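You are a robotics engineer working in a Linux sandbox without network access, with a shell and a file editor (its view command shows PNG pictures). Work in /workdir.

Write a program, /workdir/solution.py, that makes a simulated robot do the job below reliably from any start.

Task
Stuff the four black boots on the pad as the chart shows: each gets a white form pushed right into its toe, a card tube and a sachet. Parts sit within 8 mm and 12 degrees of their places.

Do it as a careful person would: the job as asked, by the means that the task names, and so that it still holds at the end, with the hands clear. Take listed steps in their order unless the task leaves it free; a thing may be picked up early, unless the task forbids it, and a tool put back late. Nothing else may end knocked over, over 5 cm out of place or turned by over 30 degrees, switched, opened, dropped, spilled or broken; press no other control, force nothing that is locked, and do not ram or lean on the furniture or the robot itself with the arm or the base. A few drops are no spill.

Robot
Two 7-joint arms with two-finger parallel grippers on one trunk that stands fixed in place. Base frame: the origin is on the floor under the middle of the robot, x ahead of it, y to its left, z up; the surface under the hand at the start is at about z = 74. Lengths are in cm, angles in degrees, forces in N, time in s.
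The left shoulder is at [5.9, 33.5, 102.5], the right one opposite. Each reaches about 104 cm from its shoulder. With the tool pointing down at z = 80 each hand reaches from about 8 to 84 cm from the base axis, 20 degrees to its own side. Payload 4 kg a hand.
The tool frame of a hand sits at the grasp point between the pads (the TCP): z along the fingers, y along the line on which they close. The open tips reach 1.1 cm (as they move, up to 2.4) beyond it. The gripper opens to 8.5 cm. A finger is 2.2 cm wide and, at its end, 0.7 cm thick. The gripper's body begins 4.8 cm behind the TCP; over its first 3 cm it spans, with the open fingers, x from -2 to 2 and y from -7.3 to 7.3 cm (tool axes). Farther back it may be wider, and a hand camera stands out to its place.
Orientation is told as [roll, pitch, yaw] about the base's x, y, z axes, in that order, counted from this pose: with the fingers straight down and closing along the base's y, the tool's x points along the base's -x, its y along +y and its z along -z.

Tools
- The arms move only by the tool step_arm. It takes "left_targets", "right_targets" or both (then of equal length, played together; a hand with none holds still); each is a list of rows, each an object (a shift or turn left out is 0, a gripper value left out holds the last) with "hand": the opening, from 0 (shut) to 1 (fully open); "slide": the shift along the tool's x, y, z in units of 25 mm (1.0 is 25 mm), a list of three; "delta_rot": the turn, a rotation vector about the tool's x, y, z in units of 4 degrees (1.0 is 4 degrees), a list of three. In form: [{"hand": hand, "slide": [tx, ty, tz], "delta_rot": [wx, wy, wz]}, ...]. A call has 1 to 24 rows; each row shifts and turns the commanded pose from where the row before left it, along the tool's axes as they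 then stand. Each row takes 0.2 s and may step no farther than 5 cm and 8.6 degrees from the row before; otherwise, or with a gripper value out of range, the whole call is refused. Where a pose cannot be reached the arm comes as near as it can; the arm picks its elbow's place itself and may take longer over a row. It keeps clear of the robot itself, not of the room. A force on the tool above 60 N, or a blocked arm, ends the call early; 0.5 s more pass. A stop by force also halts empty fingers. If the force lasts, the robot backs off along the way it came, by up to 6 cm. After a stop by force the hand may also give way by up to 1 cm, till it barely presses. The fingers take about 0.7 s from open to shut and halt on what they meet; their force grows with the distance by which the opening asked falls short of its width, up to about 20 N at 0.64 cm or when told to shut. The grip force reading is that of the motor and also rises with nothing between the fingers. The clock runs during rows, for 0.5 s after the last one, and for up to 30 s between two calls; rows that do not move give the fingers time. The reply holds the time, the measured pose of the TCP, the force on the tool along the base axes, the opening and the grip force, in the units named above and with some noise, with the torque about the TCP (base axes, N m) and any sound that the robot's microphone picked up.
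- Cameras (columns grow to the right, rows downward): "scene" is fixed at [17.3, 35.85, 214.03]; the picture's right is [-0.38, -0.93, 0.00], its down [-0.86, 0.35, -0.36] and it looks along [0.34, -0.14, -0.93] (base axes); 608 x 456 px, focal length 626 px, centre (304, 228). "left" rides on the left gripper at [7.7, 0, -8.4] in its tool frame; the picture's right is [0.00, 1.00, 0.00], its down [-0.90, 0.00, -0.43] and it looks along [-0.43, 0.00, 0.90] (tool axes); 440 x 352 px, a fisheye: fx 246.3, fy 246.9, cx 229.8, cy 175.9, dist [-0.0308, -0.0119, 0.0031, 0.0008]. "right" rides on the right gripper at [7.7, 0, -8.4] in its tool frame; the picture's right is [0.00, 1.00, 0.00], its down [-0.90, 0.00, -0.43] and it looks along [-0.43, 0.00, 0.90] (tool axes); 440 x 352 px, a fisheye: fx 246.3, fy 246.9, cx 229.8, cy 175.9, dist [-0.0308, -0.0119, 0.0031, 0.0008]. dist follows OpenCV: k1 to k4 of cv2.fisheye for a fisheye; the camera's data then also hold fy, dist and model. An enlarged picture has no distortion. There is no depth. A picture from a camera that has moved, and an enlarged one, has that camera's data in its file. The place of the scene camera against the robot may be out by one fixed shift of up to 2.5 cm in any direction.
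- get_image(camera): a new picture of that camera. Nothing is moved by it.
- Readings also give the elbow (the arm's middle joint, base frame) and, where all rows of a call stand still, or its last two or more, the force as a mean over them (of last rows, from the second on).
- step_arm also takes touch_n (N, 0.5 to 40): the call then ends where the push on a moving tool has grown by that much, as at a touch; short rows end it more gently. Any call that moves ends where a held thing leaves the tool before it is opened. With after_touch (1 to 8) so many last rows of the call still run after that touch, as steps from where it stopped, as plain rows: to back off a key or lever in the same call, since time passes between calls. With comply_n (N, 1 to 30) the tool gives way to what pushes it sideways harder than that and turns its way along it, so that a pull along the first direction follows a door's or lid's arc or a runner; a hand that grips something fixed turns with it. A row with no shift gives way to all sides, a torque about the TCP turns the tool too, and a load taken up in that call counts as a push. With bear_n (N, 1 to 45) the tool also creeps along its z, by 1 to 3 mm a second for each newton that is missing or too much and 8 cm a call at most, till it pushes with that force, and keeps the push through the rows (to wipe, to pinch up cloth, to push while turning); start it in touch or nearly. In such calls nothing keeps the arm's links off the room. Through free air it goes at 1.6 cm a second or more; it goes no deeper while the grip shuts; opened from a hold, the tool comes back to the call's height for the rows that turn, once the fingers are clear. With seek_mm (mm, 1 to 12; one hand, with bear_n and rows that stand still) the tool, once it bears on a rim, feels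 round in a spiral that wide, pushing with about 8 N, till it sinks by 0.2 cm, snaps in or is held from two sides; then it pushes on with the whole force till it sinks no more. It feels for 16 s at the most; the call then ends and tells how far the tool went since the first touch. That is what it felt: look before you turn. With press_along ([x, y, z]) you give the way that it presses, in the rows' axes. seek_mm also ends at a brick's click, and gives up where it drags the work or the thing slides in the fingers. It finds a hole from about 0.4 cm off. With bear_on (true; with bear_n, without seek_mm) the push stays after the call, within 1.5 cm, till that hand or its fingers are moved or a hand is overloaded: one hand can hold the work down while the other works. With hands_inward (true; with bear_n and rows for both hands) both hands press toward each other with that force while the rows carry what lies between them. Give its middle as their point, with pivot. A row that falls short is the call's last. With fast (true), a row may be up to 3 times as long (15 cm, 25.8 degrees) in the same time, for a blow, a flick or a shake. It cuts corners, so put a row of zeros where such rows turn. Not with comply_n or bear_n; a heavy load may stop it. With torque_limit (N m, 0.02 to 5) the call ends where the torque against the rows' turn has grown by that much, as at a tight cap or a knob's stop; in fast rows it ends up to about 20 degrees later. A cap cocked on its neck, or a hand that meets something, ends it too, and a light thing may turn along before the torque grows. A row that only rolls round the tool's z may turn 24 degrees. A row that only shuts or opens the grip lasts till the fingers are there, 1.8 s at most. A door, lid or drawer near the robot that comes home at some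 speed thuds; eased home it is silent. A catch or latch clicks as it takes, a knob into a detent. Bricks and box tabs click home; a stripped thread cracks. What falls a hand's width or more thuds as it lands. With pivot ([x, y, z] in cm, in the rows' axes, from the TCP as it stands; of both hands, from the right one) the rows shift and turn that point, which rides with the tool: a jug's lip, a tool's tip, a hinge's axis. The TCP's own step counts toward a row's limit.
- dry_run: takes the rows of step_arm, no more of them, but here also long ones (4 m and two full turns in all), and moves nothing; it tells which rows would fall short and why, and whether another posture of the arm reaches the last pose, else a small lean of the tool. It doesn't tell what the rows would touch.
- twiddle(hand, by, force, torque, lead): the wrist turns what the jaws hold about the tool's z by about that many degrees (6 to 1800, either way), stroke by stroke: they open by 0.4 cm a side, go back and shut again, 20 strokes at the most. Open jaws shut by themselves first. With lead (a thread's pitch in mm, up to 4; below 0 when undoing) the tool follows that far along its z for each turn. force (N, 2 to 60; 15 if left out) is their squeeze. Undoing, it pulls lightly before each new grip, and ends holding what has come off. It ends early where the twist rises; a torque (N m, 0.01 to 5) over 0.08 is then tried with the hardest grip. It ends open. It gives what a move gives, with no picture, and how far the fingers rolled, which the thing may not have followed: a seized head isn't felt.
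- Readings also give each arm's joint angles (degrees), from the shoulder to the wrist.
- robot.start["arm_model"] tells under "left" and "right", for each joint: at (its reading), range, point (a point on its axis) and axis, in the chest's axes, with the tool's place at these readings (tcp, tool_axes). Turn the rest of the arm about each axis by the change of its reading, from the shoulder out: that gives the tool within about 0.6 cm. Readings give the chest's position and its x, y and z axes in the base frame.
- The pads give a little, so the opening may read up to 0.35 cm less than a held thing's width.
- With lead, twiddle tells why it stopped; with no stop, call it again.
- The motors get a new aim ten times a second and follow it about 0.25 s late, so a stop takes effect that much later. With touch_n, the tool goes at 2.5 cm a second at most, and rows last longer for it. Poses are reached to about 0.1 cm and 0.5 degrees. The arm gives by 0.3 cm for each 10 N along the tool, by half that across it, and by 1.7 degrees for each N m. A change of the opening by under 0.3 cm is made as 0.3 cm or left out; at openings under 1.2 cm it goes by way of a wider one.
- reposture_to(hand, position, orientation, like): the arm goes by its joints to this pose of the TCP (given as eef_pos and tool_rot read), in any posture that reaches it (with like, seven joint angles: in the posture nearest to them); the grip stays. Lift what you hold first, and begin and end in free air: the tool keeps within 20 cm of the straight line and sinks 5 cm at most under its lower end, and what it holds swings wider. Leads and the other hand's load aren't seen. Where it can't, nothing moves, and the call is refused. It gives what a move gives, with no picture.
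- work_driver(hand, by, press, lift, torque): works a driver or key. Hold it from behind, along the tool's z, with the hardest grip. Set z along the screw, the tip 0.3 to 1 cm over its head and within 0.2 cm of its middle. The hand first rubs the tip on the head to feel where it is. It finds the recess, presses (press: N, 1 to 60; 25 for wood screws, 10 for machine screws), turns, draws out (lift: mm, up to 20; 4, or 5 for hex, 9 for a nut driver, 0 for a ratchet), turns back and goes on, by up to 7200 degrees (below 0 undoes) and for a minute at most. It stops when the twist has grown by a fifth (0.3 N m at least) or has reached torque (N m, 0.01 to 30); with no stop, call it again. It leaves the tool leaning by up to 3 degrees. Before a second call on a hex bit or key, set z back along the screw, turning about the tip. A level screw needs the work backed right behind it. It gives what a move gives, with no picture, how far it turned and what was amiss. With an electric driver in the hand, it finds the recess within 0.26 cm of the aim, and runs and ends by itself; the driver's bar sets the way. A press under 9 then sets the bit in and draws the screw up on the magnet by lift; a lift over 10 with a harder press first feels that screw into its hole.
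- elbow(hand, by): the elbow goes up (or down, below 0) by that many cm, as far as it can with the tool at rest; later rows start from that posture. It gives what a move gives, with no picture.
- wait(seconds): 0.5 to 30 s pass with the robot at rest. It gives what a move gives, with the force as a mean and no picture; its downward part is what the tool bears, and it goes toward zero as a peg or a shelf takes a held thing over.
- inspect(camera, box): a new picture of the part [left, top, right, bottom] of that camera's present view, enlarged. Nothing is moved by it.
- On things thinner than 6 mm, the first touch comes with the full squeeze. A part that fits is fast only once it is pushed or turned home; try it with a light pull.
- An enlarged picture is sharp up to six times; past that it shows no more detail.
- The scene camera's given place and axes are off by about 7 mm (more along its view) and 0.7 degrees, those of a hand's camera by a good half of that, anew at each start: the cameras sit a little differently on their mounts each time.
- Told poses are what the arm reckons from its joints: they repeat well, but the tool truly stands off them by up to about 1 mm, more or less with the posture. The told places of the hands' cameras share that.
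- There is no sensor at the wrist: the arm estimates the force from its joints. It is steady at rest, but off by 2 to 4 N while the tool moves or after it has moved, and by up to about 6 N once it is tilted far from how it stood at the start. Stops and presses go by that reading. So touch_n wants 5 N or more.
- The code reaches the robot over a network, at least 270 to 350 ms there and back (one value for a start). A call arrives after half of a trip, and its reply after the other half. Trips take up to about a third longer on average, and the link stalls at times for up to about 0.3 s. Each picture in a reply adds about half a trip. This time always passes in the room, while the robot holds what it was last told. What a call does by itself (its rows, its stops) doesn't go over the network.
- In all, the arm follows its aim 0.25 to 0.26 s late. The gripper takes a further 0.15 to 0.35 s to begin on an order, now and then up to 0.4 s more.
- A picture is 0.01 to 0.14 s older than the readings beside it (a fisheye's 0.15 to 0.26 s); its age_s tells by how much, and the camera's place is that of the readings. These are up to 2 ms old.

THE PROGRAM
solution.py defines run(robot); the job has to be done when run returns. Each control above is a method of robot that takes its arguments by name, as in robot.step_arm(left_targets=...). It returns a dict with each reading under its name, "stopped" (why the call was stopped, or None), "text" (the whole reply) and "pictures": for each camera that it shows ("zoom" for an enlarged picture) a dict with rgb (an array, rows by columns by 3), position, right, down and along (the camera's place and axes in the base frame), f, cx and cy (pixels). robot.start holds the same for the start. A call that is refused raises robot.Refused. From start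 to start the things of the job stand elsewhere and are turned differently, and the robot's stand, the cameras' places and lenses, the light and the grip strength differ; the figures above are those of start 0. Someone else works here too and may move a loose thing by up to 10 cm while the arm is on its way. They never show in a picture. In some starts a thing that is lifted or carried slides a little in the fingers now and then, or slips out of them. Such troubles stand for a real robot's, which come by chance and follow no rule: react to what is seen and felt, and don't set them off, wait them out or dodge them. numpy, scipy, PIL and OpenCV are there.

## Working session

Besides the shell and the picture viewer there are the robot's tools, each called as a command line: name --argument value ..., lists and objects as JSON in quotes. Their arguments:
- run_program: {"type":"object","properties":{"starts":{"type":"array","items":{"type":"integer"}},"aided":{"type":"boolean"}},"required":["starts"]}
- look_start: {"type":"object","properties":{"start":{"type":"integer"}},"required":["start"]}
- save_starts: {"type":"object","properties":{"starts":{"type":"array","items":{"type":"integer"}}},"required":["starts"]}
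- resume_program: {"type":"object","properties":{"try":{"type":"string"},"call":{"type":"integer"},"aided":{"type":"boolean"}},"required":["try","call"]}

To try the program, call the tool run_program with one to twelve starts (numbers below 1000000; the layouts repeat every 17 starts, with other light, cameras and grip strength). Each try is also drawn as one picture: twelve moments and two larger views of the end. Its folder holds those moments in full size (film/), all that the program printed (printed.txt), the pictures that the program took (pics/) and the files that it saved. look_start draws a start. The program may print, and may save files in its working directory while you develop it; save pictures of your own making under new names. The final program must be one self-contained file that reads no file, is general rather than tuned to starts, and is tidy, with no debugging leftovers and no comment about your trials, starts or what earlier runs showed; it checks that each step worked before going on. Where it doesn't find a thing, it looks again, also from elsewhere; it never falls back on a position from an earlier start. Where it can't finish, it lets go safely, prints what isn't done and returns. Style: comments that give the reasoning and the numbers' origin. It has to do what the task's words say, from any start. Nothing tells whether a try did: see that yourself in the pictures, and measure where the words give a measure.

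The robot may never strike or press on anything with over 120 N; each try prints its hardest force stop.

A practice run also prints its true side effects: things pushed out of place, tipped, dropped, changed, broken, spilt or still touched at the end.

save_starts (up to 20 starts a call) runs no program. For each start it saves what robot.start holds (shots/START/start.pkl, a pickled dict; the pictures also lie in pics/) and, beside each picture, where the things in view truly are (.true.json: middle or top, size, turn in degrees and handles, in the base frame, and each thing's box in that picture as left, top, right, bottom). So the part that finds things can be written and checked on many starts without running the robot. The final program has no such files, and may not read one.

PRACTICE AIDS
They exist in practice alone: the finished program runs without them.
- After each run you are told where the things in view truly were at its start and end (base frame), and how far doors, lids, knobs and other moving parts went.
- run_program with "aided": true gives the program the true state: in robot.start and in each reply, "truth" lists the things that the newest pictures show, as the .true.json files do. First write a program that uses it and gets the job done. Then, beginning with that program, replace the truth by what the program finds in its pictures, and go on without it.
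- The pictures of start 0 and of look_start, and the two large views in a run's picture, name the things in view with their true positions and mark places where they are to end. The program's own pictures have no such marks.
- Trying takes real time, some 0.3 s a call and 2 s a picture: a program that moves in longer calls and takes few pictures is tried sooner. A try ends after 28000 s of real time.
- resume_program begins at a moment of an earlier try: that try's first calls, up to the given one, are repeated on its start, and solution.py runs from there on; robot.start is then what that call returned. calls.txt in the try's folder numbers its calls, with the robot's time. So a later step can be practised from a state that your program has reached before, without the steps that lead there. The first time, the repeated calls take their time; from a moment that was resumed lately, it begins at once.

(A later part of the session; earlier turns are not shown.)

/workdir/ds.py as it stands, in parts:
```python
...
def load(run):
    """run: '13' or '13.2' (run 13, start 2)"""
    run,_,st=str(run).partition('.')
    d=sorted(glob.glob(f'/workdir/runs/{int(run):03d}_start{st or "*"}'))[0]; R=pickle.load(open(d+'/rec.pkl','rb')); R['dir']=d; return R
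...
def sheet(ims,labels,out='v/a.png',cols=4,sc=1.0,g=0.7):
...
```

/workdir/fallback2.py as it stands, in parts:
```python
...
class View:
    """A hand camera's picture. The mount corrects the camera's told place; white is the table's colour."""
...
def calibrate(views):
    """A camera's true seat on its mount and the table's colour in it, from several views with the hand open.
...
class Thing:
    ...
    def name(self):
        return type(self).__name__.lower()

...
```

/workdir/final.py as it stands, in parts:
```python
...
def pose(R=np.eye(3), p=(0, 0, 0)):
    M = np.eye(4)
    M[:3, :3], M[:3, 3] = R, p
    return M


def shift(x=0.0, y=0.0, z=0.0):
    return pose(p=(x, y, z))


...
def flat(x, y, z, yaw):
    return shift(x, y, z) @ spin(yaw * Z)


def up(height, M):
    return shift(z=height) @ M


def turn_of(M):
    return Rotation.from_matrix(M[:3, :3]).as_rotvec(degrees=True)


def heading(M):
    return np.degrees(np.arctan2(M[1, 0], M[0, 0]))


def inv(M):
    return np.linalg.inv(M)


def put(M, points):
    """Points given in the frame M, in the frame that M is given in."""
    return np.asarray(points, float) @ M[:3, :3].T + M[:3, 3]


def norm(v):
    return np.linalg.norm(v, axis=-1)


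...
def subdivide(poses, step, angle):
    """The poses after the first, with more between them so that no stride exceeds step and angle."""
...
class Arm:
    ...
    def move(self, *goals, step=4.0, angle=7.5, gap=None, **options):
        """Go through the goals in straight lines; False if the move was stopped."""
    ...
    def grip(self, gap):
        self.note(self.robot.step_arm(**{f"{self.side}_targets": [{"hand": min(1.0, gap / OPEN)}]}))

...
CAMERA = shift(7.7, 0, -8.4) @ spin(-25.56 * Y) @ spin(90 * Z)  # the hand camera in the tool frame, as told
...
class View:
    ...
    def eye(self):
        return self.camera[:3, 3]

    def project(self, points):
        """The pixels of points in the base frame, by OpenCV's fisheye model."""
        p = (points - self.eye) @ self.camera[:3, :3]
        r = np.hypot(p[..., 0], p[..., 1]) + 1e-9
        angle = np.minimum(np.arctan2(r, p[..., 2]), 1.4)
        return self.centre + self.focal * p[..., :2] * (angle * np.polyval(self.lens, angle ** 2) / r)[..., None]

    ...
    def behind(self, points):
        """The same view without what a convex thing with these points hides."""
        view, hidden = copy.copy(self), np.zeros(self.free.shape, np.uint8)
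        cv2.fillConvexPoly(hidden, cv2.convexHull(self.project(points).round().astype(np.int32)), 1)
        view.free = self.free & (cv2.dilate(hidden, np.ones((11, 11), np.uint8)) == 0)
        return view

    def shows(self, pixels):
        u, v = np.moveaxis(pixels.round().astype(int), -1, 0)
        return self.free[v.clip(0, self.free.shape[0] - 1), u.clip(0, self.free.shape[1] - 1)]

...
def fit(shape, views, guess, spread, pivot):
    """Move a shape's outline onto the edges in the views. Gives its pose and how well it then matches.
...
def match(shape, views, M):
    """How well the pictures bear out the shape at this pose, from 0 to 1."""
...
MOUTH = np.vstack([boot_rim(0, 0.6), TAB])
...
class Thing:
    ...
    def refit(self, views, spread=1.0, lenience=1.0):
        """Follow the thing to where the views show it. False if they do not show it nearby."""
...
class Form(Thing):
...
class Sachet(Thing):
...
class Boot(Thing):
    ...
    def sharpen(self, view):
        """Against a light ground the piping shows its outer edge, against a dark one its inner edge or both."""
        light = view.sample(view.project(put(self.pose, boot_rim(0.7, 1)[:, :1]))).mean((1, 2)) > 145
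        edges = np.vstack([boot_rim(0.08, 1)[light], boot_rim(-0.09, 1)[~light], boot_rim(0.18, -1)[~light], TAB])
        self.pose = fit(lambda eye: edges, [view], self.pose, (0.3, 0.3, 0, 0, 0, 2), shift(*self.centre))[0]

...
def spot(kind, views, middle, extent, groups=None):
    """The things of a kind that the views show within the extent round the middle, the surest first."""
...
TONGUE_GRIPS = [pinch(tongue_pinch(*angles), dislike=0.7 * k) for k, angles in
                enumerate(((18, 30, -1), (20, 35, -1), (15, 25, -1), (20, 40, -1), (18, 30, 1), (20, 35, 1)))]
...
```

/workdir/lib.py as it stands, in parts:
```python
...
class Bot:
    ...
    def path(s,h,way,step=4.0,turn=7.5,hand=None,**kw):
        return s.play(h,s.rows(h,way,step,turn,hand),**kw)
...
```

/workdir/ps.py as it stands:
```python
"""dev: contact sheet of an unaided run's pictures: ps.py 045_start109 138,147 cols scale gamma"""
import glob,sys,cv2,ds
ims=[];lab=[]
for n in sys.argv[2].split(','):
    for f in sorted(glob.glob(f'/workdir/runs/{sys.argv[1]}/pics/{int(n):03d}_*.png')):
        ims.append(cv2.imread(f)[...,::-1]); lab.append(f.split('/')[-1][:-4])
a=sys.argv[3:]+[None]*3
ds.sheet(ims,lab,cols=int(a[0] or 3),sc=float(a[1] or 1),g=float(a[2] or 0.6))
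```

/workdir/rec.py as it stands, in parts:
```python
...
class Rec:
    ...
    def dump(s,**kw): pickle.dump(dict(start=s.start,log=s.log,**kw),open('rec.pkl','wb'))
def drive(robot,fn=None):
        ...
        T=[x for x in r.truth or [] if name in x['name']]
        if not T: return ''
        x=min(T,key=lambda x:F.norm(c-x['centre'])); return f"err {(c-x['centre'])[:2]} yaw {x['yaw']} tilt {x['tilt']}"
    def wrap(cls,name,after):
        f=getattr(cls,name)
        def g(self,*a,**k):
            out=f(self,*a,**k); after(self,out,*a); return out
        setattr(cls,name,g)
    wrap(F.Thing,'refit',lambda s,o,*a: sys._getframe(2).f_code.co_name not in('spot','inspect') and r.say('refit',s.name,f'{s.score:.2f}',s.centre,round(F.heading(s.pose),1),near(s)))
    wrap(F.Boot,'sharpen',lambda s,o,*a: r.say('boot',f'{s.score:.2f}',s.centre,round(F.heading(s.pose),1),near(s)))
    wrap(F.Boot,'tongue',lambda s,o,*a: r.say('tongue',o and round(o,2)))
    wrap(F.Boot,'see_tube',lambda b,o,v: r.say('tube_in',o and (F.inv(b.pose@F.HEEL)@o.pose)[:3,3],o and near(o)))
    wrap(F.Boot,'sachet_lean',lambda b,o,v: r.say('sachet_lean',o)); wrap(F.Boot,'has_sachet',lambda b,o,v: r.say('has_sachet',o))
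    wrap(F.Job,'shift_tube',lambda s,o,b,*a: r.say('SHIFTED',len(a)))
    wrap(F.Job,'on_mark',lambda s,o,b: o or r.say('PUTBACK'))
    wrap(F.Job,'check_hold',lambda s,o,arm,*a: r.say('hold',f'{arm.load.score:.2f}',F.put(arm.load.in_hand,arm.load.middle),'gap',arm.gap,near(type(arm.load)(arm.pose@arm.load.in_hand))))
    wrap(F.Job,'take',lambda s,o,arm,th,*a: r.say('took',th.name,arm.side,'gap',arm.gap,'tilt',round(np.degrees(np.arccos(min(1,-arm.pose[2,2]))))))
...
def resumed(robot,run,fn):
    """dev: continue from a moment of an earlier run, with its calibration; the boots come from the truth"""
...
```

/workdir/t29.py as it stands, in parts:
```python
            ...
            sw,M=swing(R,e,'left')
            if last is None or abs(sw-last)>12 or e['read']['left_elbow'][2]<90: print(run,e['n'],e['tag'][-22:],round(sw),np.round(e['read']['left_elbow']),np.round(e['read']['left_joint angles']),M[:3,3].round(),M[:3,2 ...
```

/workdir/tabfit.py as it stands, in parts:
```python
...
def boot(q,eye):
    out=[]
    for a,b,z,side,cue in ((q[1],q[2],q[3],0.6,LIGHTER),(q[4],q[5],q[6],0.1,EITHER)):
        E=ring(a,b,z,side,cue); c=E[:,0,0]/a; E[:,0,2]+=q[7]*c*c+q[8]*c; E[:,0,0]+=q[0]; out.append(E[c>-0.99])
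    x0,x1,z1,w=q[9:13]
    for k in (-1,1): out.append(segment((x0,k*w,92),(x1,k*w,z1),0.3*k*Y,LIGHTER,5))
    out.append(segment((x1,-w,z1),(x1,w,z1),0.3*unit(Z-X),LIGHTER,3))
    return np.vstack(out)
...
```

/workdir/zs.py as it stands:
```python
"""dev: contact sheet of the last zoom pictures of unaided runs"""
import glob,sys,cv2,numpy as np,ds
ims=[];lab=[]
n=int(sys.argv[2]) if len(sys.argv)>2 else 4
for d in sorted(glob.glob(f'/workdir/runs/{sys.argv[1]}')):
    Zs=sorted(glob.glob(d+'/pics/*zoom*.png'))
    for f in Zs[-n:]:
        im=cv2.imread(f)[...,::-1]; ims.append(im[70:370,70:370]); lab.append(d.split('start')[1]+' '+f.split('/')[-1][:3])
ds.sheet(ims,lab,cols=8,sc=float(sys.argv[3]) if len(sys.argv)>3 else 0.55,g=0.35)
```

```bash
cd /workdir && cat >> rec.py <<'EOF'

def saved_view(d,n,gap=8.5,cal=()):
    import final as F, json, cv2, glob
    f=glob.glob(f'{d}/pics/{n:03d}_*.png')[0]; p=json.load(open(f[:-4]+'.json')); p['rgb']=cv2.imread(f)[...,::-1].copy()
    return F.View(p,gap,*cal)
def make_pkl(name):
    """dev: a rec.pkl (start and calibration only) for a run of the self-contained program; needs save_starts"""
    import final as F, glob, json
    d='/workdir/runs/'+name; st=name.split('start')[1]
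    start=pickle.load(open(f'/workdir/shots/{st}/start.pkl','rb'))
    T=json.load(open(glob.glob(f'/workdir/shots/{st}/pics/*scene.true.json')[0])); start['truth']=T if isinstance(T,list) else T['things']
    cal={}
    for side in ('left','right'):
        ns=sorted(int(f.split('/')[-1][:3]) for f in glob.glob(f'{d}/pics/*_{side}.png'))[1:7]
        cal[side]=F.calibrate([saved_view(d,n) for n in ns])
    pickle.dump(dict(start=start,log=[],cal=cal),open(d+'/rec.pkl','wb'))
EOF
ls shots/109 shots/109/pics; head -c 700 shots/109/pics/*scene.true.json; cat exp2.py | head -70
```

```text
shots/109:
pics
start.pkl

shots/109/pics:
000_left.json
000_left.png
000_left.true.json
000_right.json
000_right.png
000_right.true.json
000_scene.json
000_scene.png
000_scene.true.json
{"time_s": 0.0, "things": [{"name": "marked boot pad", "centre": [59.5, 17.1, 74.2], "size": [50.0, 31.0, 0.4], "yaw": -90.0, "tilt": 0, "foot_top_z": [74.0, 74.4], "box": [175, 142, 395, 344]}, {"name": "left black boot", "centre": [59.3, 35.3, 84.2], "size": [26.9, 10.3, 19.7], "yaw": 0.0, "tilt": 0, "foot_top_z": [74.4, 94.1], "box": [191, 232, 263, 324]}, {"name": "right black boot", "centre": [59.4, 24.1, 84.2], "size": [26.9, 10.3, 19.7], "yaw": 0.0, "tilt": 0, "foot_top_z": [74.4, 94.1], "box": [225, 209, 276, 292]}, {"name": "left black boot", "centre": [59.5, 10.1, 84.2], "size": [26.9, 10.3, 19.7], "yaw": 0.0, "tilt": 0, "foot_top_z": [74.4, 94.1], "box": [331, 217, 345, 253]}, {"n"""dev: the real job on some boots, with deliberate releases"""
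from final import *
import final as F
def dropper(job,r,faults):
    take=job.take; rng=np.random.default_rng(int(abs(r.start['left_eef_pos'][0])*100))
    def t(arm,thing,lift):
        take(arm,thing,lift)
        if faults.get(thing.name) and thing not in [b.tube for b in job.boots] and not getattr(thing,'again',0) and not job.__dict__.get('cool'):
            h,tilt,aside=faults[thing.name].pop(0); a=rng.uniform(0,360); job.cool=1
            p=arm.aim[:3,3]; M=shift(*p+(aside*cos(a),aside*sin(a),h))@spin(tilt*np.array([cos(a),sin(a),0]))@shift(*-p)@arm.aim
            arm.move(up(h,arm.aim),M); arm.grip(thing.grip.release+1); arm.grip(thing.grip.squeeze); r.say('DROPPED',thing.name,h,tilt,aside)
            job.carry(arm,True)
    job.take=t
def steps(job,r,step,boots):
    for b in boots:
        job.cool=0; ok=job.persist(step,b); r.say('RESULT',step.__name__,ok,'t',r.last['t'])
def go(job,r):
    dropper(job,r,dict(tube=[(5,18,0),(8,18,0)],sachet=[(2,0,9),(3,10,4)]))
    job.take_stock()
    steps(job,r,job.tube_step,job.boots[:2]); steps(job,r,job.sachet_step,job.boots[:2])
def forms(job,r):
    dropper(job,r,dict(form=[(8,0,0),(14,20,0),(12,35,0)]))
    job.take_stock()
    steps(job,r,job.form_step,job.boots[:3])
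def strays(job,r):
    """data: drop each sachet, look from all sides"""
    job.take_stock(); rng=np.random.default_rng(int(abs(r.start['left_eef_pos'][0])*100)); F.spot0=F.spot
    rack=job.known(Rack)[0]; job.loose=job.boots[:0]+job.loose; v=job.look_at(rack.centre,26,[job.right]); rack.refit([v]); S=rack.sachets(v); job.loose+=S
    F.spot=lambda *a,**k: []
    for k,s in enumerate(S):
      try:
        arm,s,_=job.plan([s],FACE_GRIPS,[(0,up(10,M)) for M in s.alike()],(7,7),0.1)
        job.approach(arm,s,lambda M:up(6,M),rack); job.take(arm,s,3)
        h,aside,tilt,a=rng.uniform(0,14),rng.choice([0,0.4,1,3,7]),rng.uniform(0,10),rng.uniform(0,360)
        p=arm.aim[:3,3]; arm.move(up(h,arm.aim),shift(*p+(aside*cos(a),aside*sin(a),h))@spin(tilt*np.array([cos(3*a),sin(3*a),0]))@shift(*-p)@arm.aim); arm.let_go(3)
        arm.move(up(3,arm.aim)); r.say('DROPPED',round(h),aside,round(tilt)); job.rummage(s.centre,Sachet)
      except Trouble as e: r.say('FAILED',e); arm.load=None; arm.grip(3); arm.move(up(6,arm.aim))
def allfaults(job,r):
    dropper(job,r,dict(form=[(8,0,0),(14,20,0),(12,35,0)],tube=[(8,18,0),(12,20,0)],sachet=[(4,0,1),(8,5,0.4),(3,10,4)]))
    job.take_stock()
    steps(job,r,job.form_step,job.boots); steps(job,r,job.tube_step,job.boots); steps(job,r,job.sachet_step,job.boots[::-1])
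def shove(job,r,boot,d):
    """push a boot by its mouth with the shut fingers"""
    arm=job.use(job.left); way=[boot.pose@shift(x,y,z)@spin(90*Z)@DOWN@shift(z=-2.4) for x,y,z in ((-6,0,97),(-6,0,86),(-6+d[0],d[1],86),(-6+0.8*d[0],0.8*d[1],86),(-6+0.8*d[0],0.8*d[1],97))]
    arm.travel(way[0],0); arm.move(*way[1:],step=0.5); r.say('SHOVED',d)
def slide(job,r,boot,d,yaw):
    """move a boot off its mark, as someone else might"""
    mark,p=boot.mark,boot.pose; boot.mark=mark@flat(*d,0,yaw); job.on_mark(boot); boot.mark=mark; boot.pose=p; r.say('SLID',d,yaw)
def misplace(job,r,kind,d,yaw=0):
    for t in job.at_hand(kind): t.pose=shift(*d,0)@t.pose@spin(yaw*Z)
    r.say('MISPLACED',kind.__name__,d)
def moved(job,r):
    job.take_stock(); B=job.boots
    slide(job,r,B[3],(4,-6),-15); steps(job,r,job.form_step,B[3:])
    f=job.at_hand(Form); f.sort(key=lambda t:t.centre[0]); f[0].pose=shift(5,-5,0)@f[0].pose@spin(20*Z); r.say('MISPLACED')
    steps(job,r,job.form_step,B[:1])
    for t in job.at_hand(Tube): t.pose=shift(-3,7,0)@t.pose
    steps(job,r,job.tube_step,[B[0],B[3]])
    slide(job,r,B[0],(5,3),10); job.at_hand(Rack)[0].pose=shift(6,-6,0)@job.at_hand(Rack)[0].pose@spin(25*Z)
    steps(job,r,job.sachet_step,[B[0]])
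    for t in job.at_hand(Rack)+job.at_hand(Sachet): t.pose=shift(-4,6,0)@t.pose
    steps(job,r,job.sachet_step,[B[3]])
def faults2(job,r):
    dropper(job,r,dict(form=[(8,0,0),(14,20,0),(12,35,0)][1:],tube=[(8,18,0)],sachet=[(8,5,0.4),(3,10,4)]))
    job.take_stock(); job.loose=[t for t in job.loose if type(t) is not Form or put(inv(job.pad),t.centre)[0]>0]+[Rack(t.pose) for t in job.at_hand(Form) if put(inv(job.pad),t.centre)[0]<=0 and 0]
    steps(job,r,job.form_step,job.boots[:2]); steps(job,r,job.tube_step,job.boots); steps(job,r,job.sachet_step,job.boots[::-1])
def faults3(job,r):
    job.take_stock()
    steps(job,r,job.form_step,job.boots[:2])
    dropper(job,r,dict(form=[(14,25,0),(12,35,0)],tube=[(8,18,0)],sachet=[(8,5,0.4),(3,10,4)]))
```

```bash
cd /workdir && python -c "
import rec
for n in ('045_start105','045_start109','045_start112'): rec.make_pkl(n)
" && cat > solution.py <<'EOF'
import sys; sys.path.insert(0,'/workdir')
from rec import resumed
from final import *
def go(job,r):
    arm=job.left; boot=job.boots[2]
    def show(tag):
        T=r.get_image(camera='left')['truth']
        f=min([t for t in T if 'form' in t['name']],key=lambda t:norm(boot.centre-t['centre']))
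        print(tag,put(inv(boot.pose),f['centre']),f['yaw'],f['tilt'],f['foot_top_z'],'tool',put(inv(boot.pose),arm.pose[:3,3]),r.last['left_ft_force'],arm.gap)
    show('in')
    arm.grip(1.6); show('open')
    a=arm.aim
    for M in subdivide([a,a@shift(z=-3),up(3,a@shift(z=-6))],1.1,5):
        arm.move(M,step=0.8); show('back')
def run(robot): resumed(robot,'45.109',go)
EOF
```

```text
(no output)
```

resume_program --try "045_start109" --call 168 --aided true

```text
start 109: the program ran to its end; ended at 391 s after 22 calls; force stops 0; side effects: none; picture: runs/047_start109/film.png
truly, at the start (base frame, cm): marked boot pad middle [59.5, 17.1, 74.2], turned -90.0 degrees; left black boot middle [59.3, 35.3, 84.2], turned 0.0 degrees; right black boot middle [59.4, 24.1, 84.2], turned 0.0 degrees; left black boot middle [59.5, 10.1, 84.2], turned 0.0 degrees; right black boot middle [59.6, -1.1, 84.2], turned 0.0 degrees; white shoe form middle [51.3, 48.3, 78.9], turned 1.0 degrees; card tube middle [72.6, -15.3, 82.0], turned -163.0 degrees; silica gel sachet middle [48.0, -18.3, 77.1], turned -76.0 degrees; white shoe form middle [52.1, 58.5, 78.9], turned -7.0 degrees; card tube middle [63.0, -28.2, 82.0], turned -94.0 degrees; silica gel sachet middle [49.8, -25.2, 77.1], turned -76.0 degrees; white shoe form middle [71.7, 47.2, 78.9], turned 0.0 degrees; card tube middle [83.2, -11.9, 82.0], turned 82.0 degrees; silica gel sachet middle [52.8, -17.0, 77.1], turned -76.0 degrees; white shoe form middle [72.8, 61.0, 78.9], turned 6.0 degrees; card tube middle [82.4, -20.7, 82.0], turned -158.0 degrees
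truly, at the end (base frame, cm): marked boot pad middle [59.6, 17.1, 74.2], turned -90.0 degrees; left black boot middle [59.4, 35.4, 84.2], turned -1.0 degrees; right black boot middle [59.4, 24.2, 84.2], turned 0.0 degrees; left black boot middle [59.5, 10.2, 84.2], turned 0.0 degrees; right black boot middle [59.6, -1.0, 84.2], turned 0.0 degrees; white shoe form middle [63.1, 35.5, 81.4], turned -1.0 degrees; card tube middle [72.6, -15.3, 82.0], turned -163.0 degrees; silica gel sachet middle [48.0, -18.3, 77.1], turned -76.0 degrees; white shoe form middle [63.3, 24.2, 81.4], turned 1.0 degrees; card tube middle [63.0, -28.2, 82.0], turned -94.0 degrees; silica gel sachet middle [49.8, -25.2, 77.1], turned -76.0 degrees; white shoe form middle [57.7, 10.4, 85.1], turned 1.0 degrees; card tube middle [83.2, -11.9, 82.0], turned 82.0 degrees; silica gel sachet middle [52.8, -17.0, 77.1], turned -76.0 degrees; white shoe form middle [57.8, -1.0, 82.0], turned 2.0 degrees; card tube middle [82.4, -20.7, 82.0], turned -158.0 degrees
in [-1.8  0.3 85.1] 1.0 40 [76.3, 93.9] tool [-4.96 -9.46 91.89] [-0.2, -2.9, -0.1] 0.68
open [-1.8  0.3 85.1] 1.0 40 [76.3, 93.9] tool [-4.96 -9.46 91.89] [-0.1, -3.4, -0.1] 1.61
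back [-1.8  0.3 85.1] 1.0 40 [76.3, 93.9] tool [-5.41 -9.07 92.68] [-0.9, -3.6, -0.5] 1.61
back [-1.8  0.3 85.1] 1.0 40 [76.3, 93.9] tool [-5.89 -8.55 93.44] [0.4, -3.0, 0.0] 1.61
back [-1.8  0.3 85.1] 1.0 40 [76.3, 93.9] tool [-6.31 -8.07 94.24] [-0.2, -2.7, 0.1] 1.61
back [-1.8  0.3 85.1] 1.0 40 [76.3, 93.9] tool [-6.53 -7.85 95.11] [-0.8, -2.9, -0.5] 1.61
back [-1.8  0.3 85.1] 1.0 40 [76.3, 93.9] tool [-6.74 -7.69 95.99] [-1.2, -3.2, 0.7] 1.61
back [-1.8  0.3 85.1] 1.0 40 [76.3, 93.9] tool [-6.96 -7.34 96.87] [0.0, -3.2, -0.8] 1.61
back [-1.8  0.3 85.1] 1.0 40 [76.3, 93.9] tool [-7.15 -7.18 97.71] [-0.3, -3.0, 0.4] 1.61
back [-1.8  0.3 85.1] 1.0 40 [76.3, 93.9] tool [-7.42 -6.97 98.65] [-0.4, -2.5, 0.2] 1.61
back [-1.8  0.3 85.1] 1.0 40 [76.3, 93.9] tool [-7.65 -6.7  99.46] [-0.4, -3.0, -0.4] 1.61
cpu 0 calls 22 t 389.8
```

```bash
cd /workdir && cat > solution.py <<'EOF'
import sys; sys.path.insert(0,'/workdir')
from rec import resumed
from final import *
def go(job,r):
    arm=job.left; boot=job.boots[2]
    def show(tag):
        T=r.get_image(camera='left')['truth']
        f=min([t for t in T if 'form' in t['name']],key=lambda t:norm(boot.centre-t['centre']))
        b=min([t for t in T if 'black' in t['name']],key=lambda t:norm(boot.centre-t['centre']))
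        F=inv(boot.pose)@arm.pose@inv(TONGUE_GRIPS[0].pose)
        print(tag,put(inv(boot.pose),f['centre']),f['yaw'],f['tilt'],f['foot_top_z'],'boot',b['centre'],b['tilt'],'tool',put(inv(boot.pose),arm.pose[:3,3]),'F',put(F,(-3.3,0,0.4)),turn_of(F),r.last['left_ft_force'],arm.gap)
    print(r.start.get('stopped'), r.start['left_ft_force'],r.start['left_joint angles'])
    show('in')
    arm.grip(1.6); show('open')
    a=arm.aim
    for M in subdivide([a,a@shift(z=-3),up(3,a@shift(z=-6))],2.1,5):
        arm.move(M,step=0.8); show('back')
def run(robot): resumed(robot,'45.109',go)
EOF
```

```text
(no output)
```

resume_program --try "045_start109" --call 146 --aided true

```text
start 109: the program ran to its end; ended at 336 s after 14 calls; force stops 0; side effects: none; picture: runs/048_start109/film.png
truly, at the start (base frame, cm): marked boot pad middle [59.5, 17.1, 74.2], turned -90.0 degrees; left black boot middle [59.3, 35.3, 84.2], turned 0.0 degrees; right black boot middle [59.4, 24.1, 84.2], turned 0.0 degrees; left black boot middle [59.5, 10.1, 84.2], turned 0.0 degrees; right black boot middle [59.6, -1.1, 84.2], turned 0.0 degrees; white shoe form middle [51.3, 48.3, 78.9], turned 1.0 degrees; card tube middle [72.6, -15.3, 82.0], turned -163.0 degrees; silica gel sachet middle [48.0, -18.3, 77.1], turned -76.0 degrees; white shoe form middle [52.1, 58.5, 78.9], turned -7.0 degrees; card tube middle [63.0, -28.2, 82.0], turned -94.0 degrees; silica gel sachet middle [49.8, -25.2, 77.1], turned -76.0 degrees; white shoe form middle [71.7, 47.2, 78.9], turned 0.0 degrees; card tube middle [83.2, -11.9, 82.0], turned 82.0 degrees; silica gel sachet middle [52.8, -17.0, 77.1], turned -76.0 degrees; white shoe form middle [72.8, 61.0, 78.9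], turned 6.0 degrees; card tube middle [82.4, -20.7, 82.0], turned -158.0 degrees
truly, at the end (base frame, cm): marked boot pad middle [59.6, 17.1, 74.2], turned -90.0 degrees; left black boot middle [59.4, 35.4, 84.2], turned -1.0 degrees; right black boot middle [59.4, 24.2, 84.2], turned 0.0 degrees; left black boot middle [59.5, 10.2, 84.2], turned 0.0 degrees; right black boot middle [59.6, -1.0, 84.2], turned 0.0 degrees; card tube middle [72.6, -15.3, 82.0], turned -163.0 degrees; silica gel sachet middle [48.0, -18.3, 77.1], turned -76.0 degrees; card tube middle [63.0, -28.2, 82.0], turned -94.0 degrees; silica gel sachet middle [49.8, -25.2, 77.1], turned -76.0 degrees; white shoe form middle [57.7, 10.4, 85.1], turned 1.0 degrees; card tube middle [83.2, -11.9, 82.0], turned 82.0 degrees; silica gel sachet middle [52.8, -17.0, 77.1], turned -76.0 degrees; white shoe form middle [72.8, 61.0, 78.9], turned 6.0 degrees; card tube middle [82.4, -20.7, 82.0], turned -158.0 degrees; silica gel sachet middle [54.6, -24.0, 77.1], turned -76.0 degrees; stuffing chart middle [92.9, 18.4, 87.3], turned -88.0 degrees
stopped in row 8 (left hand): the force on the tool changed by as much as was asked; the commanded pose now lies on the row's line, as far along as the tool got [0.3, -3.4, -0.2] [-33.8, 58.9, -84.8, 94.0, 48.6, 54.3, 18.9]
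in [-0.8  0.1 85.5] -1.0 46 [76.3, 94.7] boot [59.5, 10.2, 84.2] 0 tool [-3.29  2.09 95.12] F [-6.09  0.14 85.58] [-0.85 46.76 -0.59] [0.3, -3.4, -0.2] 0.6
open [-1.1  0.2 85.3] 1.0 44 [76.3, 94.3] boot [59.5, 10.2, 84.2] 0 tool [-3.27  2.09 95.13] F [-6.07  0.14 85.59] [-0.85 46.76 -0.59] [0.0, -3.0, 0.4] 1.61
back [-1.8  0.3 85.1] 1.0 39 [76.3, 93.9] boot [59.5, 10.2, 84.2] 0 tool [-3.5   2.85 96.44] F [-6.29  0.9  86.9 ] [-0.89 46.68 -0.44] [-0.5, -2.3, 0.7] 1.61
back [-1.8  0.3 85.1] 1.0 39 [76.3, 93.9] boot [59.5, 10.2, 84.2] 0 tool [-3.65  3.54 97.75] F [-6.44  1.59 88.21] [-0.89 46.68 -0.44] [0.3, -3.0, 0.0] 1.61
back [-1.8  0.3 85.1] 1.0 39 [76.3, 93.9] boot [59.5, 10.2, 84.2] 0 tool [-3.87  4.   99.55] F [-6.67  2.05 90.01] [-0.85 46.76 -0.59] [0.5, -4.3, -0.8] 1.61
back [-1.8  0.3 85.1] 1.0 39 [76.3, 93.9] boot [59.5, 10.2, 84.2] 0 tool [ -3.97   4.59 101.47] F [-6.76  2.64 91.93] [-0.85 46.68 -0.53] [0.1, -1.7, 0.4] 1.61
back [-1.8  0.3 85.1] 1.0 39 [76.3, 93.9] boot [59.5, 10.2, 84.2] 0 tool [ -4.1    5.05 103.26] F [-6.89  3.1  93.72] [-0.89 46.68 -0.44] [0.4, -3.6, 0.5] 1.61
cpu 0 calls 14 t 335.2
```

```bash
cd /workdir && cat > t56.py <<'EOF'
import pickle,glob,numpy as np,re
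from final import *
np.set_printoptions(suppress=True,precision=1,linewidth=200)
n=0;out=[]
for d in sorted(glob.glob('runs/0[2-4]*')):
    if int(d[5:8])<22 or int(d[5:8])>44: continue
    try: R=pickle.load(open(d+'/rec.pkl','rb'))
    except Exception: continue
    L=R['log']
    for i,e in enumerate(L):
        if e['name']=='step_arm' and e['tag'].endswith('bring_form') and e['kw'].get('touch_n')==8 and i+1<len(L) and 'touch_n' not in L[i+1]['kw']:
            n+=1
            if e['read']['stopped']:
                nxt=[x for x in L[i:i+14] if x['truth']]
                p=np.array(e['read']['left_eef_pos']); s=''
                if nxt:
                    Fs=[t for t in nxt[0]['truth'] if 'form' in t['name']]
                    if Fs:
                        f=min(Fs,key=lambda t:norm((p-t['centre'])[:2])); s=f"z {f['centre'][2]} tilt {f['tilt']}"
                print(d[5:],e['n'],p[2],e['read']['left_ft_force'],e['read']['left_finger_gap'],e['read']['stopped'][:30],s)
            else: out.append(e['read']['left_eef_pos'][2])
print(n,np.percentile(out,[0,10,50,90,100]))
EOF
python t56.py | tail -70
```

```text
100 [91.6 91.7 91.9 92.  92.2]
```

```bash
cd /workdir && ls runs/045_start112/pics/*.png | sed 's/.*\///;s/.png//' | tail -n +52 | tr '\n' ' '; echo; ls runs/045_start105/pics/*.png | sed 's/.*\///;s/.png//' | tail -n +22 | tr '\n' ' '; echo; python zs.py '045*' 4 0.55
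```

```text
305_left 313_left 316_left 319_left 327_left 335_left 339_left 343_left 350_left 359_left 362_left 363_zoom 371_right 375_right 383_right 390_right 391_zoom 394_right 395_zoom 399_right 415_left 420_left 435_left 439_left 443_left 444_zoom 455_left 459_left 486_left 490_left 494_left 495_zoom 509_right 512_right 527_right 532_right 540_right 541_zoom 545_right 552_right 556_right 572_right 578_right 581_right 582_zoom 592_left 599_left 606_left 607_zoom 610_left 611_zoom 615_left 622_left 630_left 631_zoom 645_left 646_zoom 661_left 662_zoom 665_left 666_zoom 680_right 683_right 698_right 704_right 712_left 713_zoom 724_left 731_left 732_zoom 735_left 736_zoom 739_left 740_zoom 743_left 744_zoom 747_left 748_zoom 
088_left 093_left 101_left 111_left 122_left 126_left 130_left 138_left 147_left 158_left 161_left 166_left 173_left 183_left 193_left 196_left 201_left 208_left 218_left 223_left 227_left 230_left 234_left 238_left 246_left 255_left 264_left 268_left 271_left 278_left 287_left 290_left 294_left 302_left 310_left 313_left 321_right 328_right 337_right 340_right 343_right 350_right 359_right 362_right 363_zoom 367_right 371_right 379_right 386_right 387_zoom 390_right 391_zoom 395_right 402_right 410_right 411_zoom 414_right 415_zoom 425_left 433_left 440_left 441_zoom 444_left 445_zoom 449_left 457_left 464_left 465_zoom 480_left 481_zoom 495_left 496_zoom 499_left 500_zoom 504_left 505_zoom 508_left 509_zoom 512_left 513_zoom 
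```

View /workdir/v/a.png

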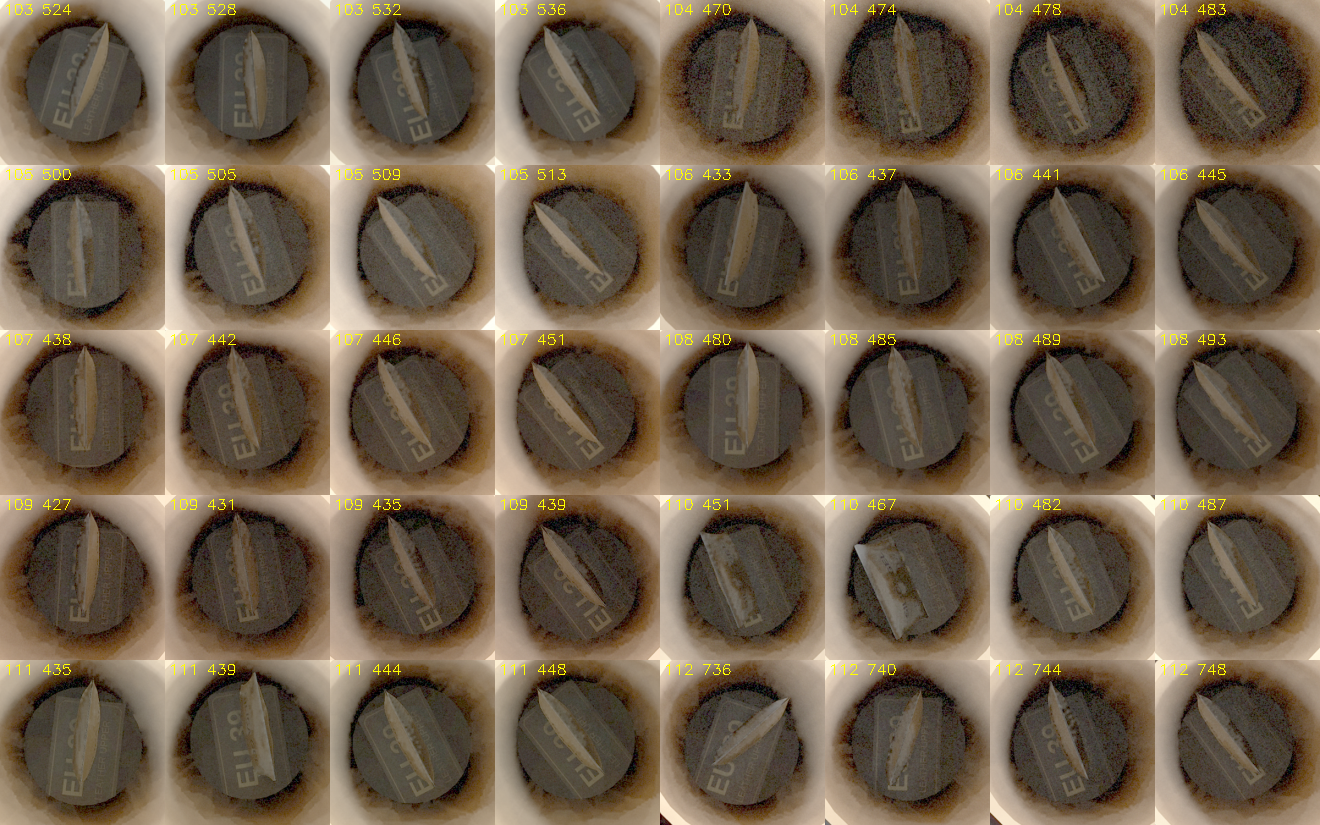

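View /workdir/runs/045_start112/film.png

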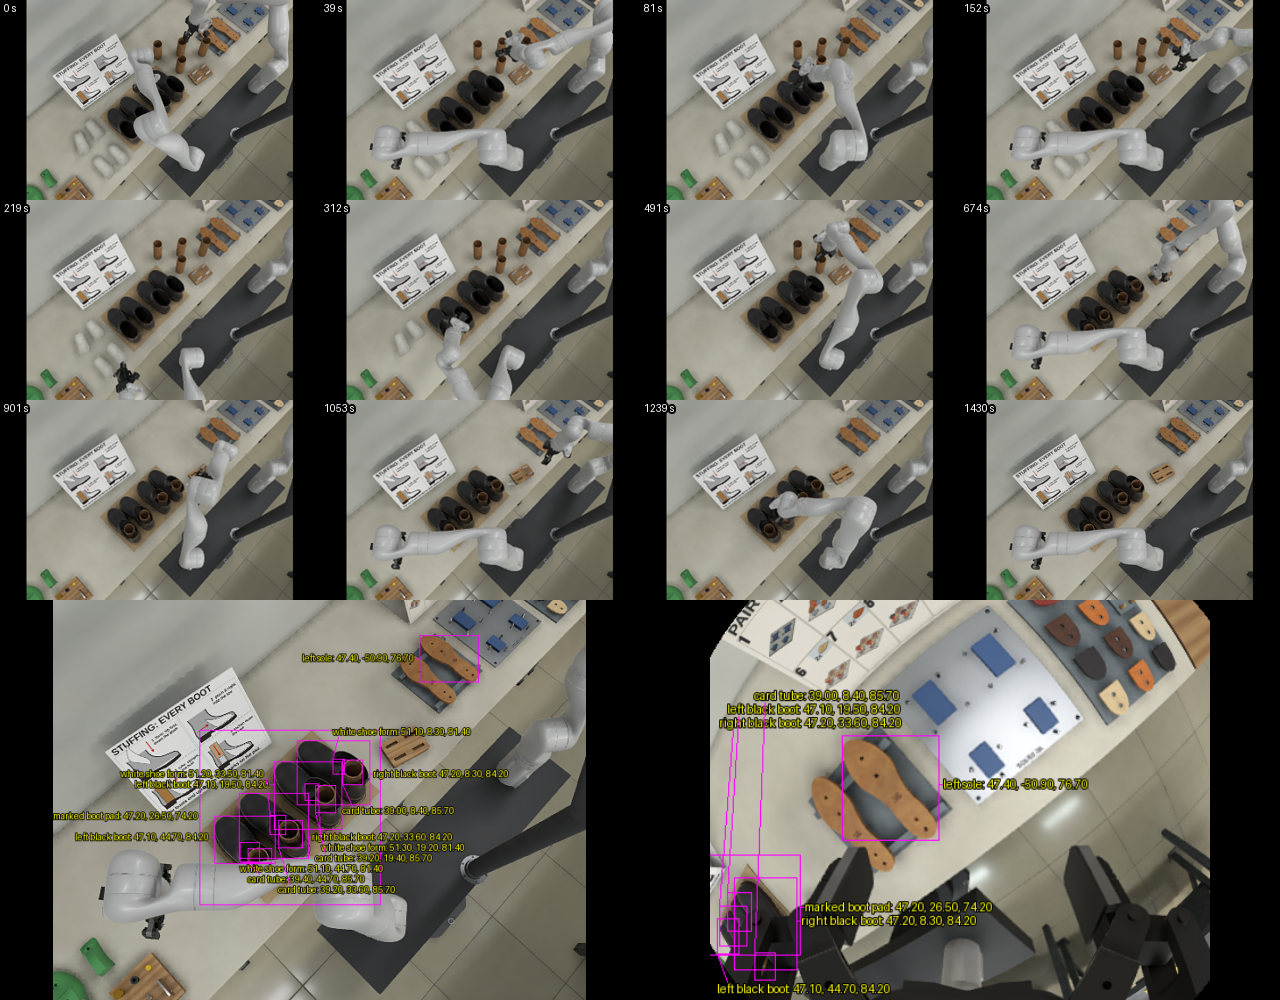

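```bash
cd /workdir && python ps.py 045_start112 399,415,420,435,439,455,459,486,490,509,512,527,532,545,552,556,572,578,592,599 5 0.7 0.7; sed -n 345,560p runs/045_start112/calls.txt | awk '{printf "%s:%s:%s ", $1,$2,substr($4,1,4)}'
```

```text
345:694.4:get_ 346:695.3:insp 347:695.8:dry_ 348:697.8:step 349:698.1:get_ 350:699.0:insp 351:699.9:dry_ 352:703.1:step 353:705.0:step 354:705.4:get_ 355:706.9:step 356:710.0:step 357:711.6:step 358:713.3:step 359:713.6:dry_ 360:717.1:step 361:718.5:step 362:720.1:step 363:720.4:dry_ 364:726.4:step 365:727.4:step 366:728.6:repo 367:729.0:dry_ 368:733.9:step 369:734.2:get_ 370:734.7:dry_ 371:738.6:step 372:741.7:elbo 373:742.9:step 374:743.2:get_ 375:743.7:dry_ 376:744.0:dry_ 377:746.0:step 378:752.6:repo 379:752.9:dry_ 380:753.3:dry_ 381:754.3:step 382:754.9:dry_ 383:755.2:dry_ 384:755.5:dry_ 385:760.6:step 386:762.8:step 387:763.0:get_ 388:763.5:dry_ 389:768.5:step 390:769.7:step 391:770.1:get_ 392:800.5:dry_ 393:805.2:step 394:805.5:get_ 395:806.4:insp 396:807.2:dry_ 397:812.4:step 398:814.8:step 399:818.0:step 400:819.4:step 401:820.8:step 402:822.4:step 403:822.7:dry_ 404:828.4:step 405:829.6:step 406:829.9:get_ 407:830.4:dry_ 408:835.6:step 409:836.8:step 410:837.1:get_ 411:837.6:dry_ 412:837.9:dry_ 413:840.0:step 414:847.0:repo 415:847.3:dry_ 416:847.7:dry_ 417:848.6:step 418:849.3:dry_ 419:849.6:dry_ 420:849.9:dry_ 421:850.2:dry_ 422:851.2:step 423:852.2:repo 424:852.5:dry_ 425:852.9:dry_ 426:853.9:step 427:854.5:dry_ 428:854.8:dry_ 429:855.1:dry_ 430:855.5:dry_ 431:861.0:step 432:863.2:step 433:864.4:step 434:864.7:get_ 435:865.2:dry_ 436:869.4:step 437:870.6:step 438:870.9:get_ 439:901.3:dry_ 440:905.7:step 441:906.0:get_ 442:906.8:insp 443:907.6:dry_ 444:913.3:step 445:915.3:step 446:918.7:step 447:920.1:step 448:921.9:step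 449:922.2:dry_ 450:928.0:step 451:930.3:step 452:931.3:step 453:933.9:repo 454:934.2:dry_ 455:938.8:step 456:939.1:get_ 457:939.6:dry_ 458:942.2:step 459:942.5:get_ 460:943.0:dry_ 461:943.3:dry_ 462:945.3:step 463:948.2:repo 464:948.5:dry_ 465:948.8:dry_ 466:949.8:step 467:950.4:dry_ 468:950.7:dry_ 469:951.0:dry_ 470:955.5:step 471:956.9:step 472:957.2:get_ 473:957.7:dry_ 474:964.5:step 475:967.5:elbo 476:969.1:step 477:969.4:get_ 478:998.6:dry_ 479:999.0:dry_ 480:1001.2:step 481:1007.6:repo 482:1007.9:dry_ 483:1012.3:step 484:1012.6:get_ 485:1013.3:insp 486:1014.0:dry_ 487:1018.0:step 488:1019.8:step 489:1020.1:get_ 490:1021.8:step 491:1025.3:step 492:1026.7:step 493:1028.5:step 494:1028.9:dry_ 495:1033.5:step 496:1033.8:get_ 497:1034.2:dry_ 498:1037.3:step 499:1038.5:step 500:1038.8:get_ 501:1039.3:dry_ 502:1039.6:dry_ 503:1041.6:step 504:1044.6:repo 505:1044.9:dry_ 506:1045.2:dry_ 507:1046.2:step 508:1046.9:dry_ 509:1047.2:dry_ 510:1047.5:dry_ 511:1053.3:step 512:1054.7:step 513:1055.9:step 514:1056.2:get_ 515:1056.7:dry_ 516:1057.0:dry_ 517:1062.7:step 518:1066.9:step 519:1068.3:step 520:1068.6:get_ 521:1091.1:dry_ 522:1096.1:step 523:1096.4:get_ 524:1097.1:insp 525:1097.8:dry_ 526:1103.6:step 527:1104.6:step 528:1105.6:step 529:1107.9:repo 530:1108.2:dry_ 531:1115.5:step 532:1117.3:step 533:1117.7:get_ 534:1119.8:step 535:1123.0:step 536:1124.6:step 537:1126.2:step 538:1126.5:dry_ 539:1131.7:step 540:1132.0:get_ 541:1133.3:step 542:1136.7:step 543:1138.1:step 544:1139.7:step 545:1140.0:dry_ 546:1143.5:step 547:1143.7:get_ 548:1144.6:insp 549:1145.1:dry_ 550:1147.3:step 551:1147.6:get_ 552:1148.4:insp 553:1149.0:dry_ 554:1154.2:step 555:1156.0:step 556:1156.3:get_ 557:1157.7:step 558:1160.9:step 559:1162.7:step 560:1164.3:step 
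```

View /workdir/v/a.png

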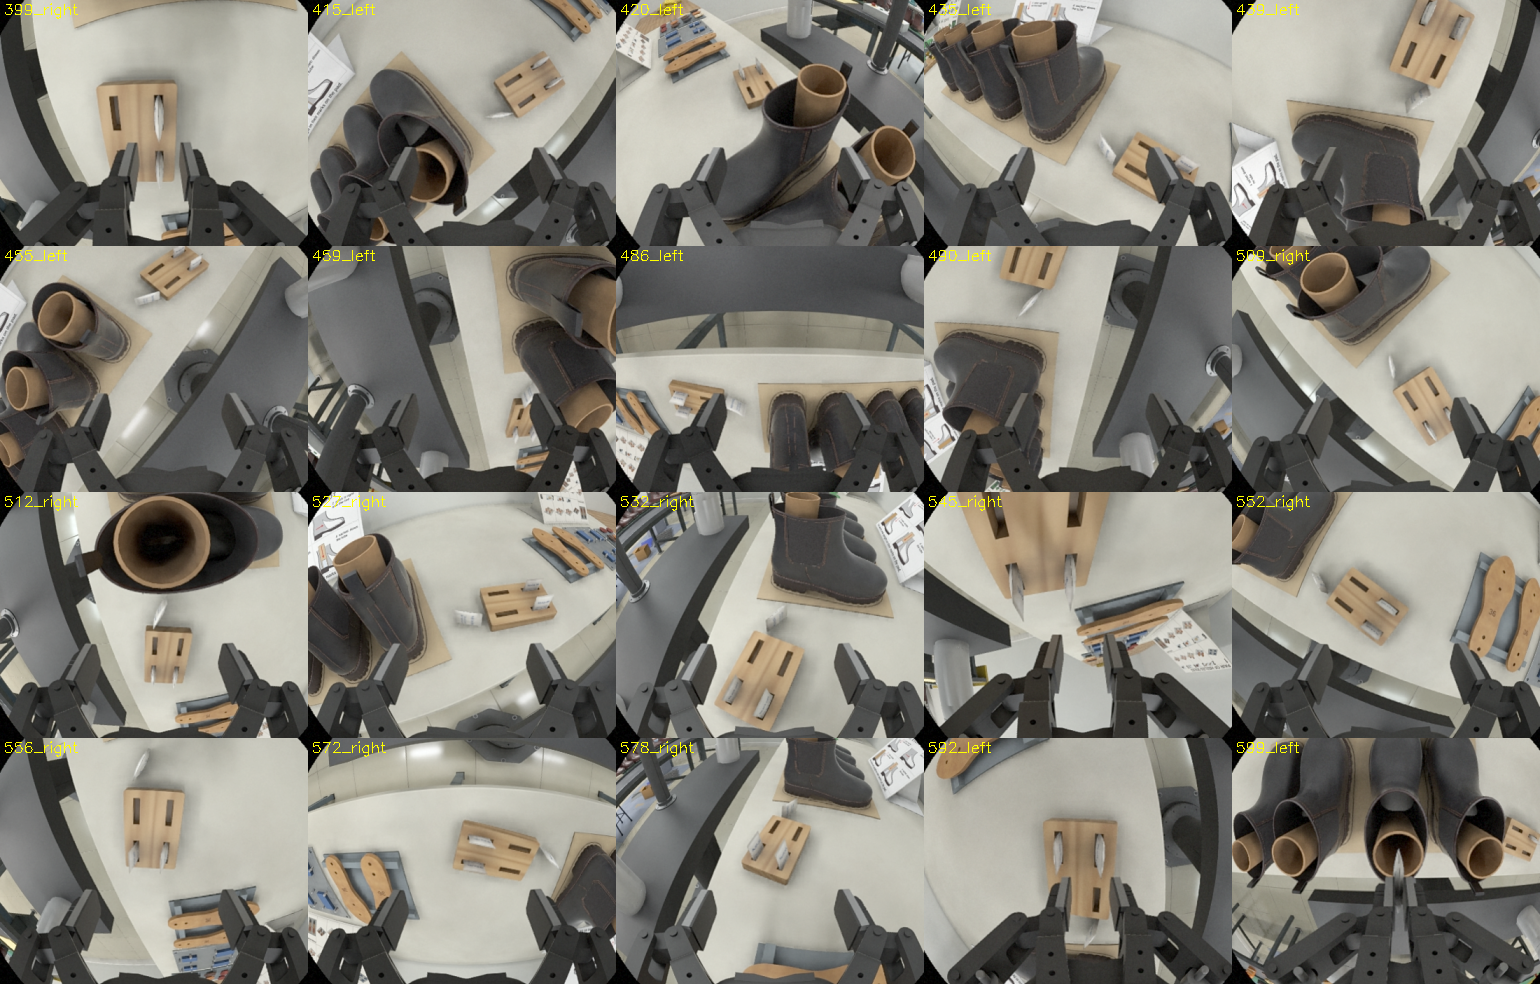

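```bash
cd /workdir && cat > t57.py <<'EOF'
import rec,ds,pickle,numpy as np
from final import *
np.set_printoptions(suppress=True,precision=2,linewidth=200)
R=ds.load('45.112'); d=R['dir']
boots=[Boot(flat(*t['centre'][:2],0,t['yaw'])) for t in R['start']['truth'] if 'black boot' in t['name']]
for side,ns in (('left',(415,420,435,439)),('left',(455,459,486,490)),('right',(509,512,527,532)),('right',(552,556,572,578))):
    views=[rec.saved_view(d,n,8.5,R['cal'][side]) for n in ns]
    target=np.r_[views[0].eye[:2],77]; print(ns,'target',target)
    for boot,i in itertools.product(boots,range(4)):
        if norm(boot.centre-views[i].eye)<norm(target-views[i].eye)-5: views[i]=views[i].behind(put(boot.pose,MOUTH[:,0]))
    for s in spot(Sachet,views,target,(16,16),Sachet.fallen): print('  ',s.centre,f'{s.score:.2f}',s.pose[2,:3],s.pose[:3,1])
EOF
time python t57.py
```

```text
(415, 420, 435, 439) target [39.64  1.5  77.  ]
   [25.74  5.96 78.8 ] 0.60 [0. 0. 1.] [-1.    0.01  0.  ]
   [23.76  6.95 76.6 ] 0.63 [0. 1. 0.] [0. 0. 1.]
   [36.41 -4.27 75.94] 0.57 [-1.    0.    0.07] [-0.84  0.55  0.  ]
(455, 459, 486, 490) target [25.87  6.48 77.  ]
   [36.78 -3.7  75.99] 0.67 [-1.   -0.01  0.01] [-0.82  0.58 -0.01]
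(509, 512, 527, 532) target [36.69 -3.76 77.  ]
   [ 32.83 -17.38  76.91] 0.67 [-0.03 -0.02  1.  ] [ 0.97 -0.24 -0.02]
   [ 37.5  -18.64  76.74] 0.67 [-0.69 -0.23  0.69] [-0.97  0.11 -0.23]
   [36.33 -4.17 75.87] 0.55 [-1.   -0.03  0.04] [-0.84  0.54 -0.03]
(552, 556, 572, 578) target [ 36.52 -19.75  77.  ]
   [ 32.6  -17.49  77.16] 0.74 [0.03 0.21 0.98] [ 0.95 -0.23  0.21]
   [ 37.48 -18.38  77.31] 0.73 [-0.04  0.2   0.98] [ 0.95 -0.22  0.2 ]
   [ 38.14 -35.48  74.44] 0.65 [-0.09  0.99 -0.07] [-0.09  0.07  0.99]
   [ 39.11 -33.89  76.58] 0.59 [ 0.13  0.98 -0.16] [ 0.15 -0.14  0.98]
   [ 52.32 -33.83  75.35] 0.57 [-0.89  0.2   0.42] [-0.29  0.93  0.2 ]
   [36.87 -3.47 75.92] 0.57 [-1.   -0.01  0.01] [-0.8   0.6  -0.01]
real	2m36.414s
user	2m24.945s
sys	0m2.333s
```

```bash
cd /workdir && cat > t58.py <<'EOF'
import rec,ds,pickle,numpy as np
from final import *
np.set_printoptions(suppress=True,precision=2,linewidth=200)
R=ds.load('45.105'); d=R['dir']
boots=[Boot(flat(*t['centre'][:2],0,t['yaw'])) for t in R['start']['truth'] if 'black boot' in t['name']]
boot=boots[3]; v=rec.saved_view(d,196,8.5,R['cal']['left']); boot.refit([v]); boot.sharpen(v); print(boot.pose[:2,3],heading(boot.pose))
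ims=[]
for n in (208,246):
    view=rec.saved_view(d,n,0.65,R['cal']['left']); T=view.told@inv(CAMERA)
    best=max(((fit(form_outline,[view],T@inv(g.pose),(0.15,0,0,0,5,0),T@shift(z=1.2)),k) for k,g in enumerate(TONGUE_GRIPS)),key=lambda r:r[0][1])
    M=best[0][0]; print(n,'form',best[0][1],best[1])
    view=view.behind(put(M,Form.hull)); px=view.project(put(boot.pose,MOUTH[:,0])); print('shown',view.shows(px).sum())
    B,score=fit(boot.shape,[view],boot.pose,(0.5,0.5,0,0,0,0),boot.pose); print(score,B[:2,3]-boot.pose[:2,3],match(boot.shape,[view],boot.pose))
    im=cv2.resize(view.rgb,None,fx=3,fy=3,interpolation=cv2.INTER_CUBIC)
    for P,c in ((boot.pose,(0,255,0)),(B,(255,0,0))):
        for p in view.project(put(P,MOUTH[:,0])):
            if view.shows(p): cv2.circle(im,tuple((p*3+1).astype(int).tolist()),2,c,-1)
    ims.append(im[350:900,400:1050])
ds.sheet(ims,['208','246'],cols=2,g=0.6)
EOF
python t58.py
```

```text
[50.28 -2.48] 2.116428268230936
208 form 0.5260867016955596 0
shown 10
0.3935205379467884 [-0.16 -0.1 ] 0.3000252954213572
246 form 0.3937007678880946 0
shown 10
0.42058926678329256 [-0.25  0.34] 0.33469225673361863
```

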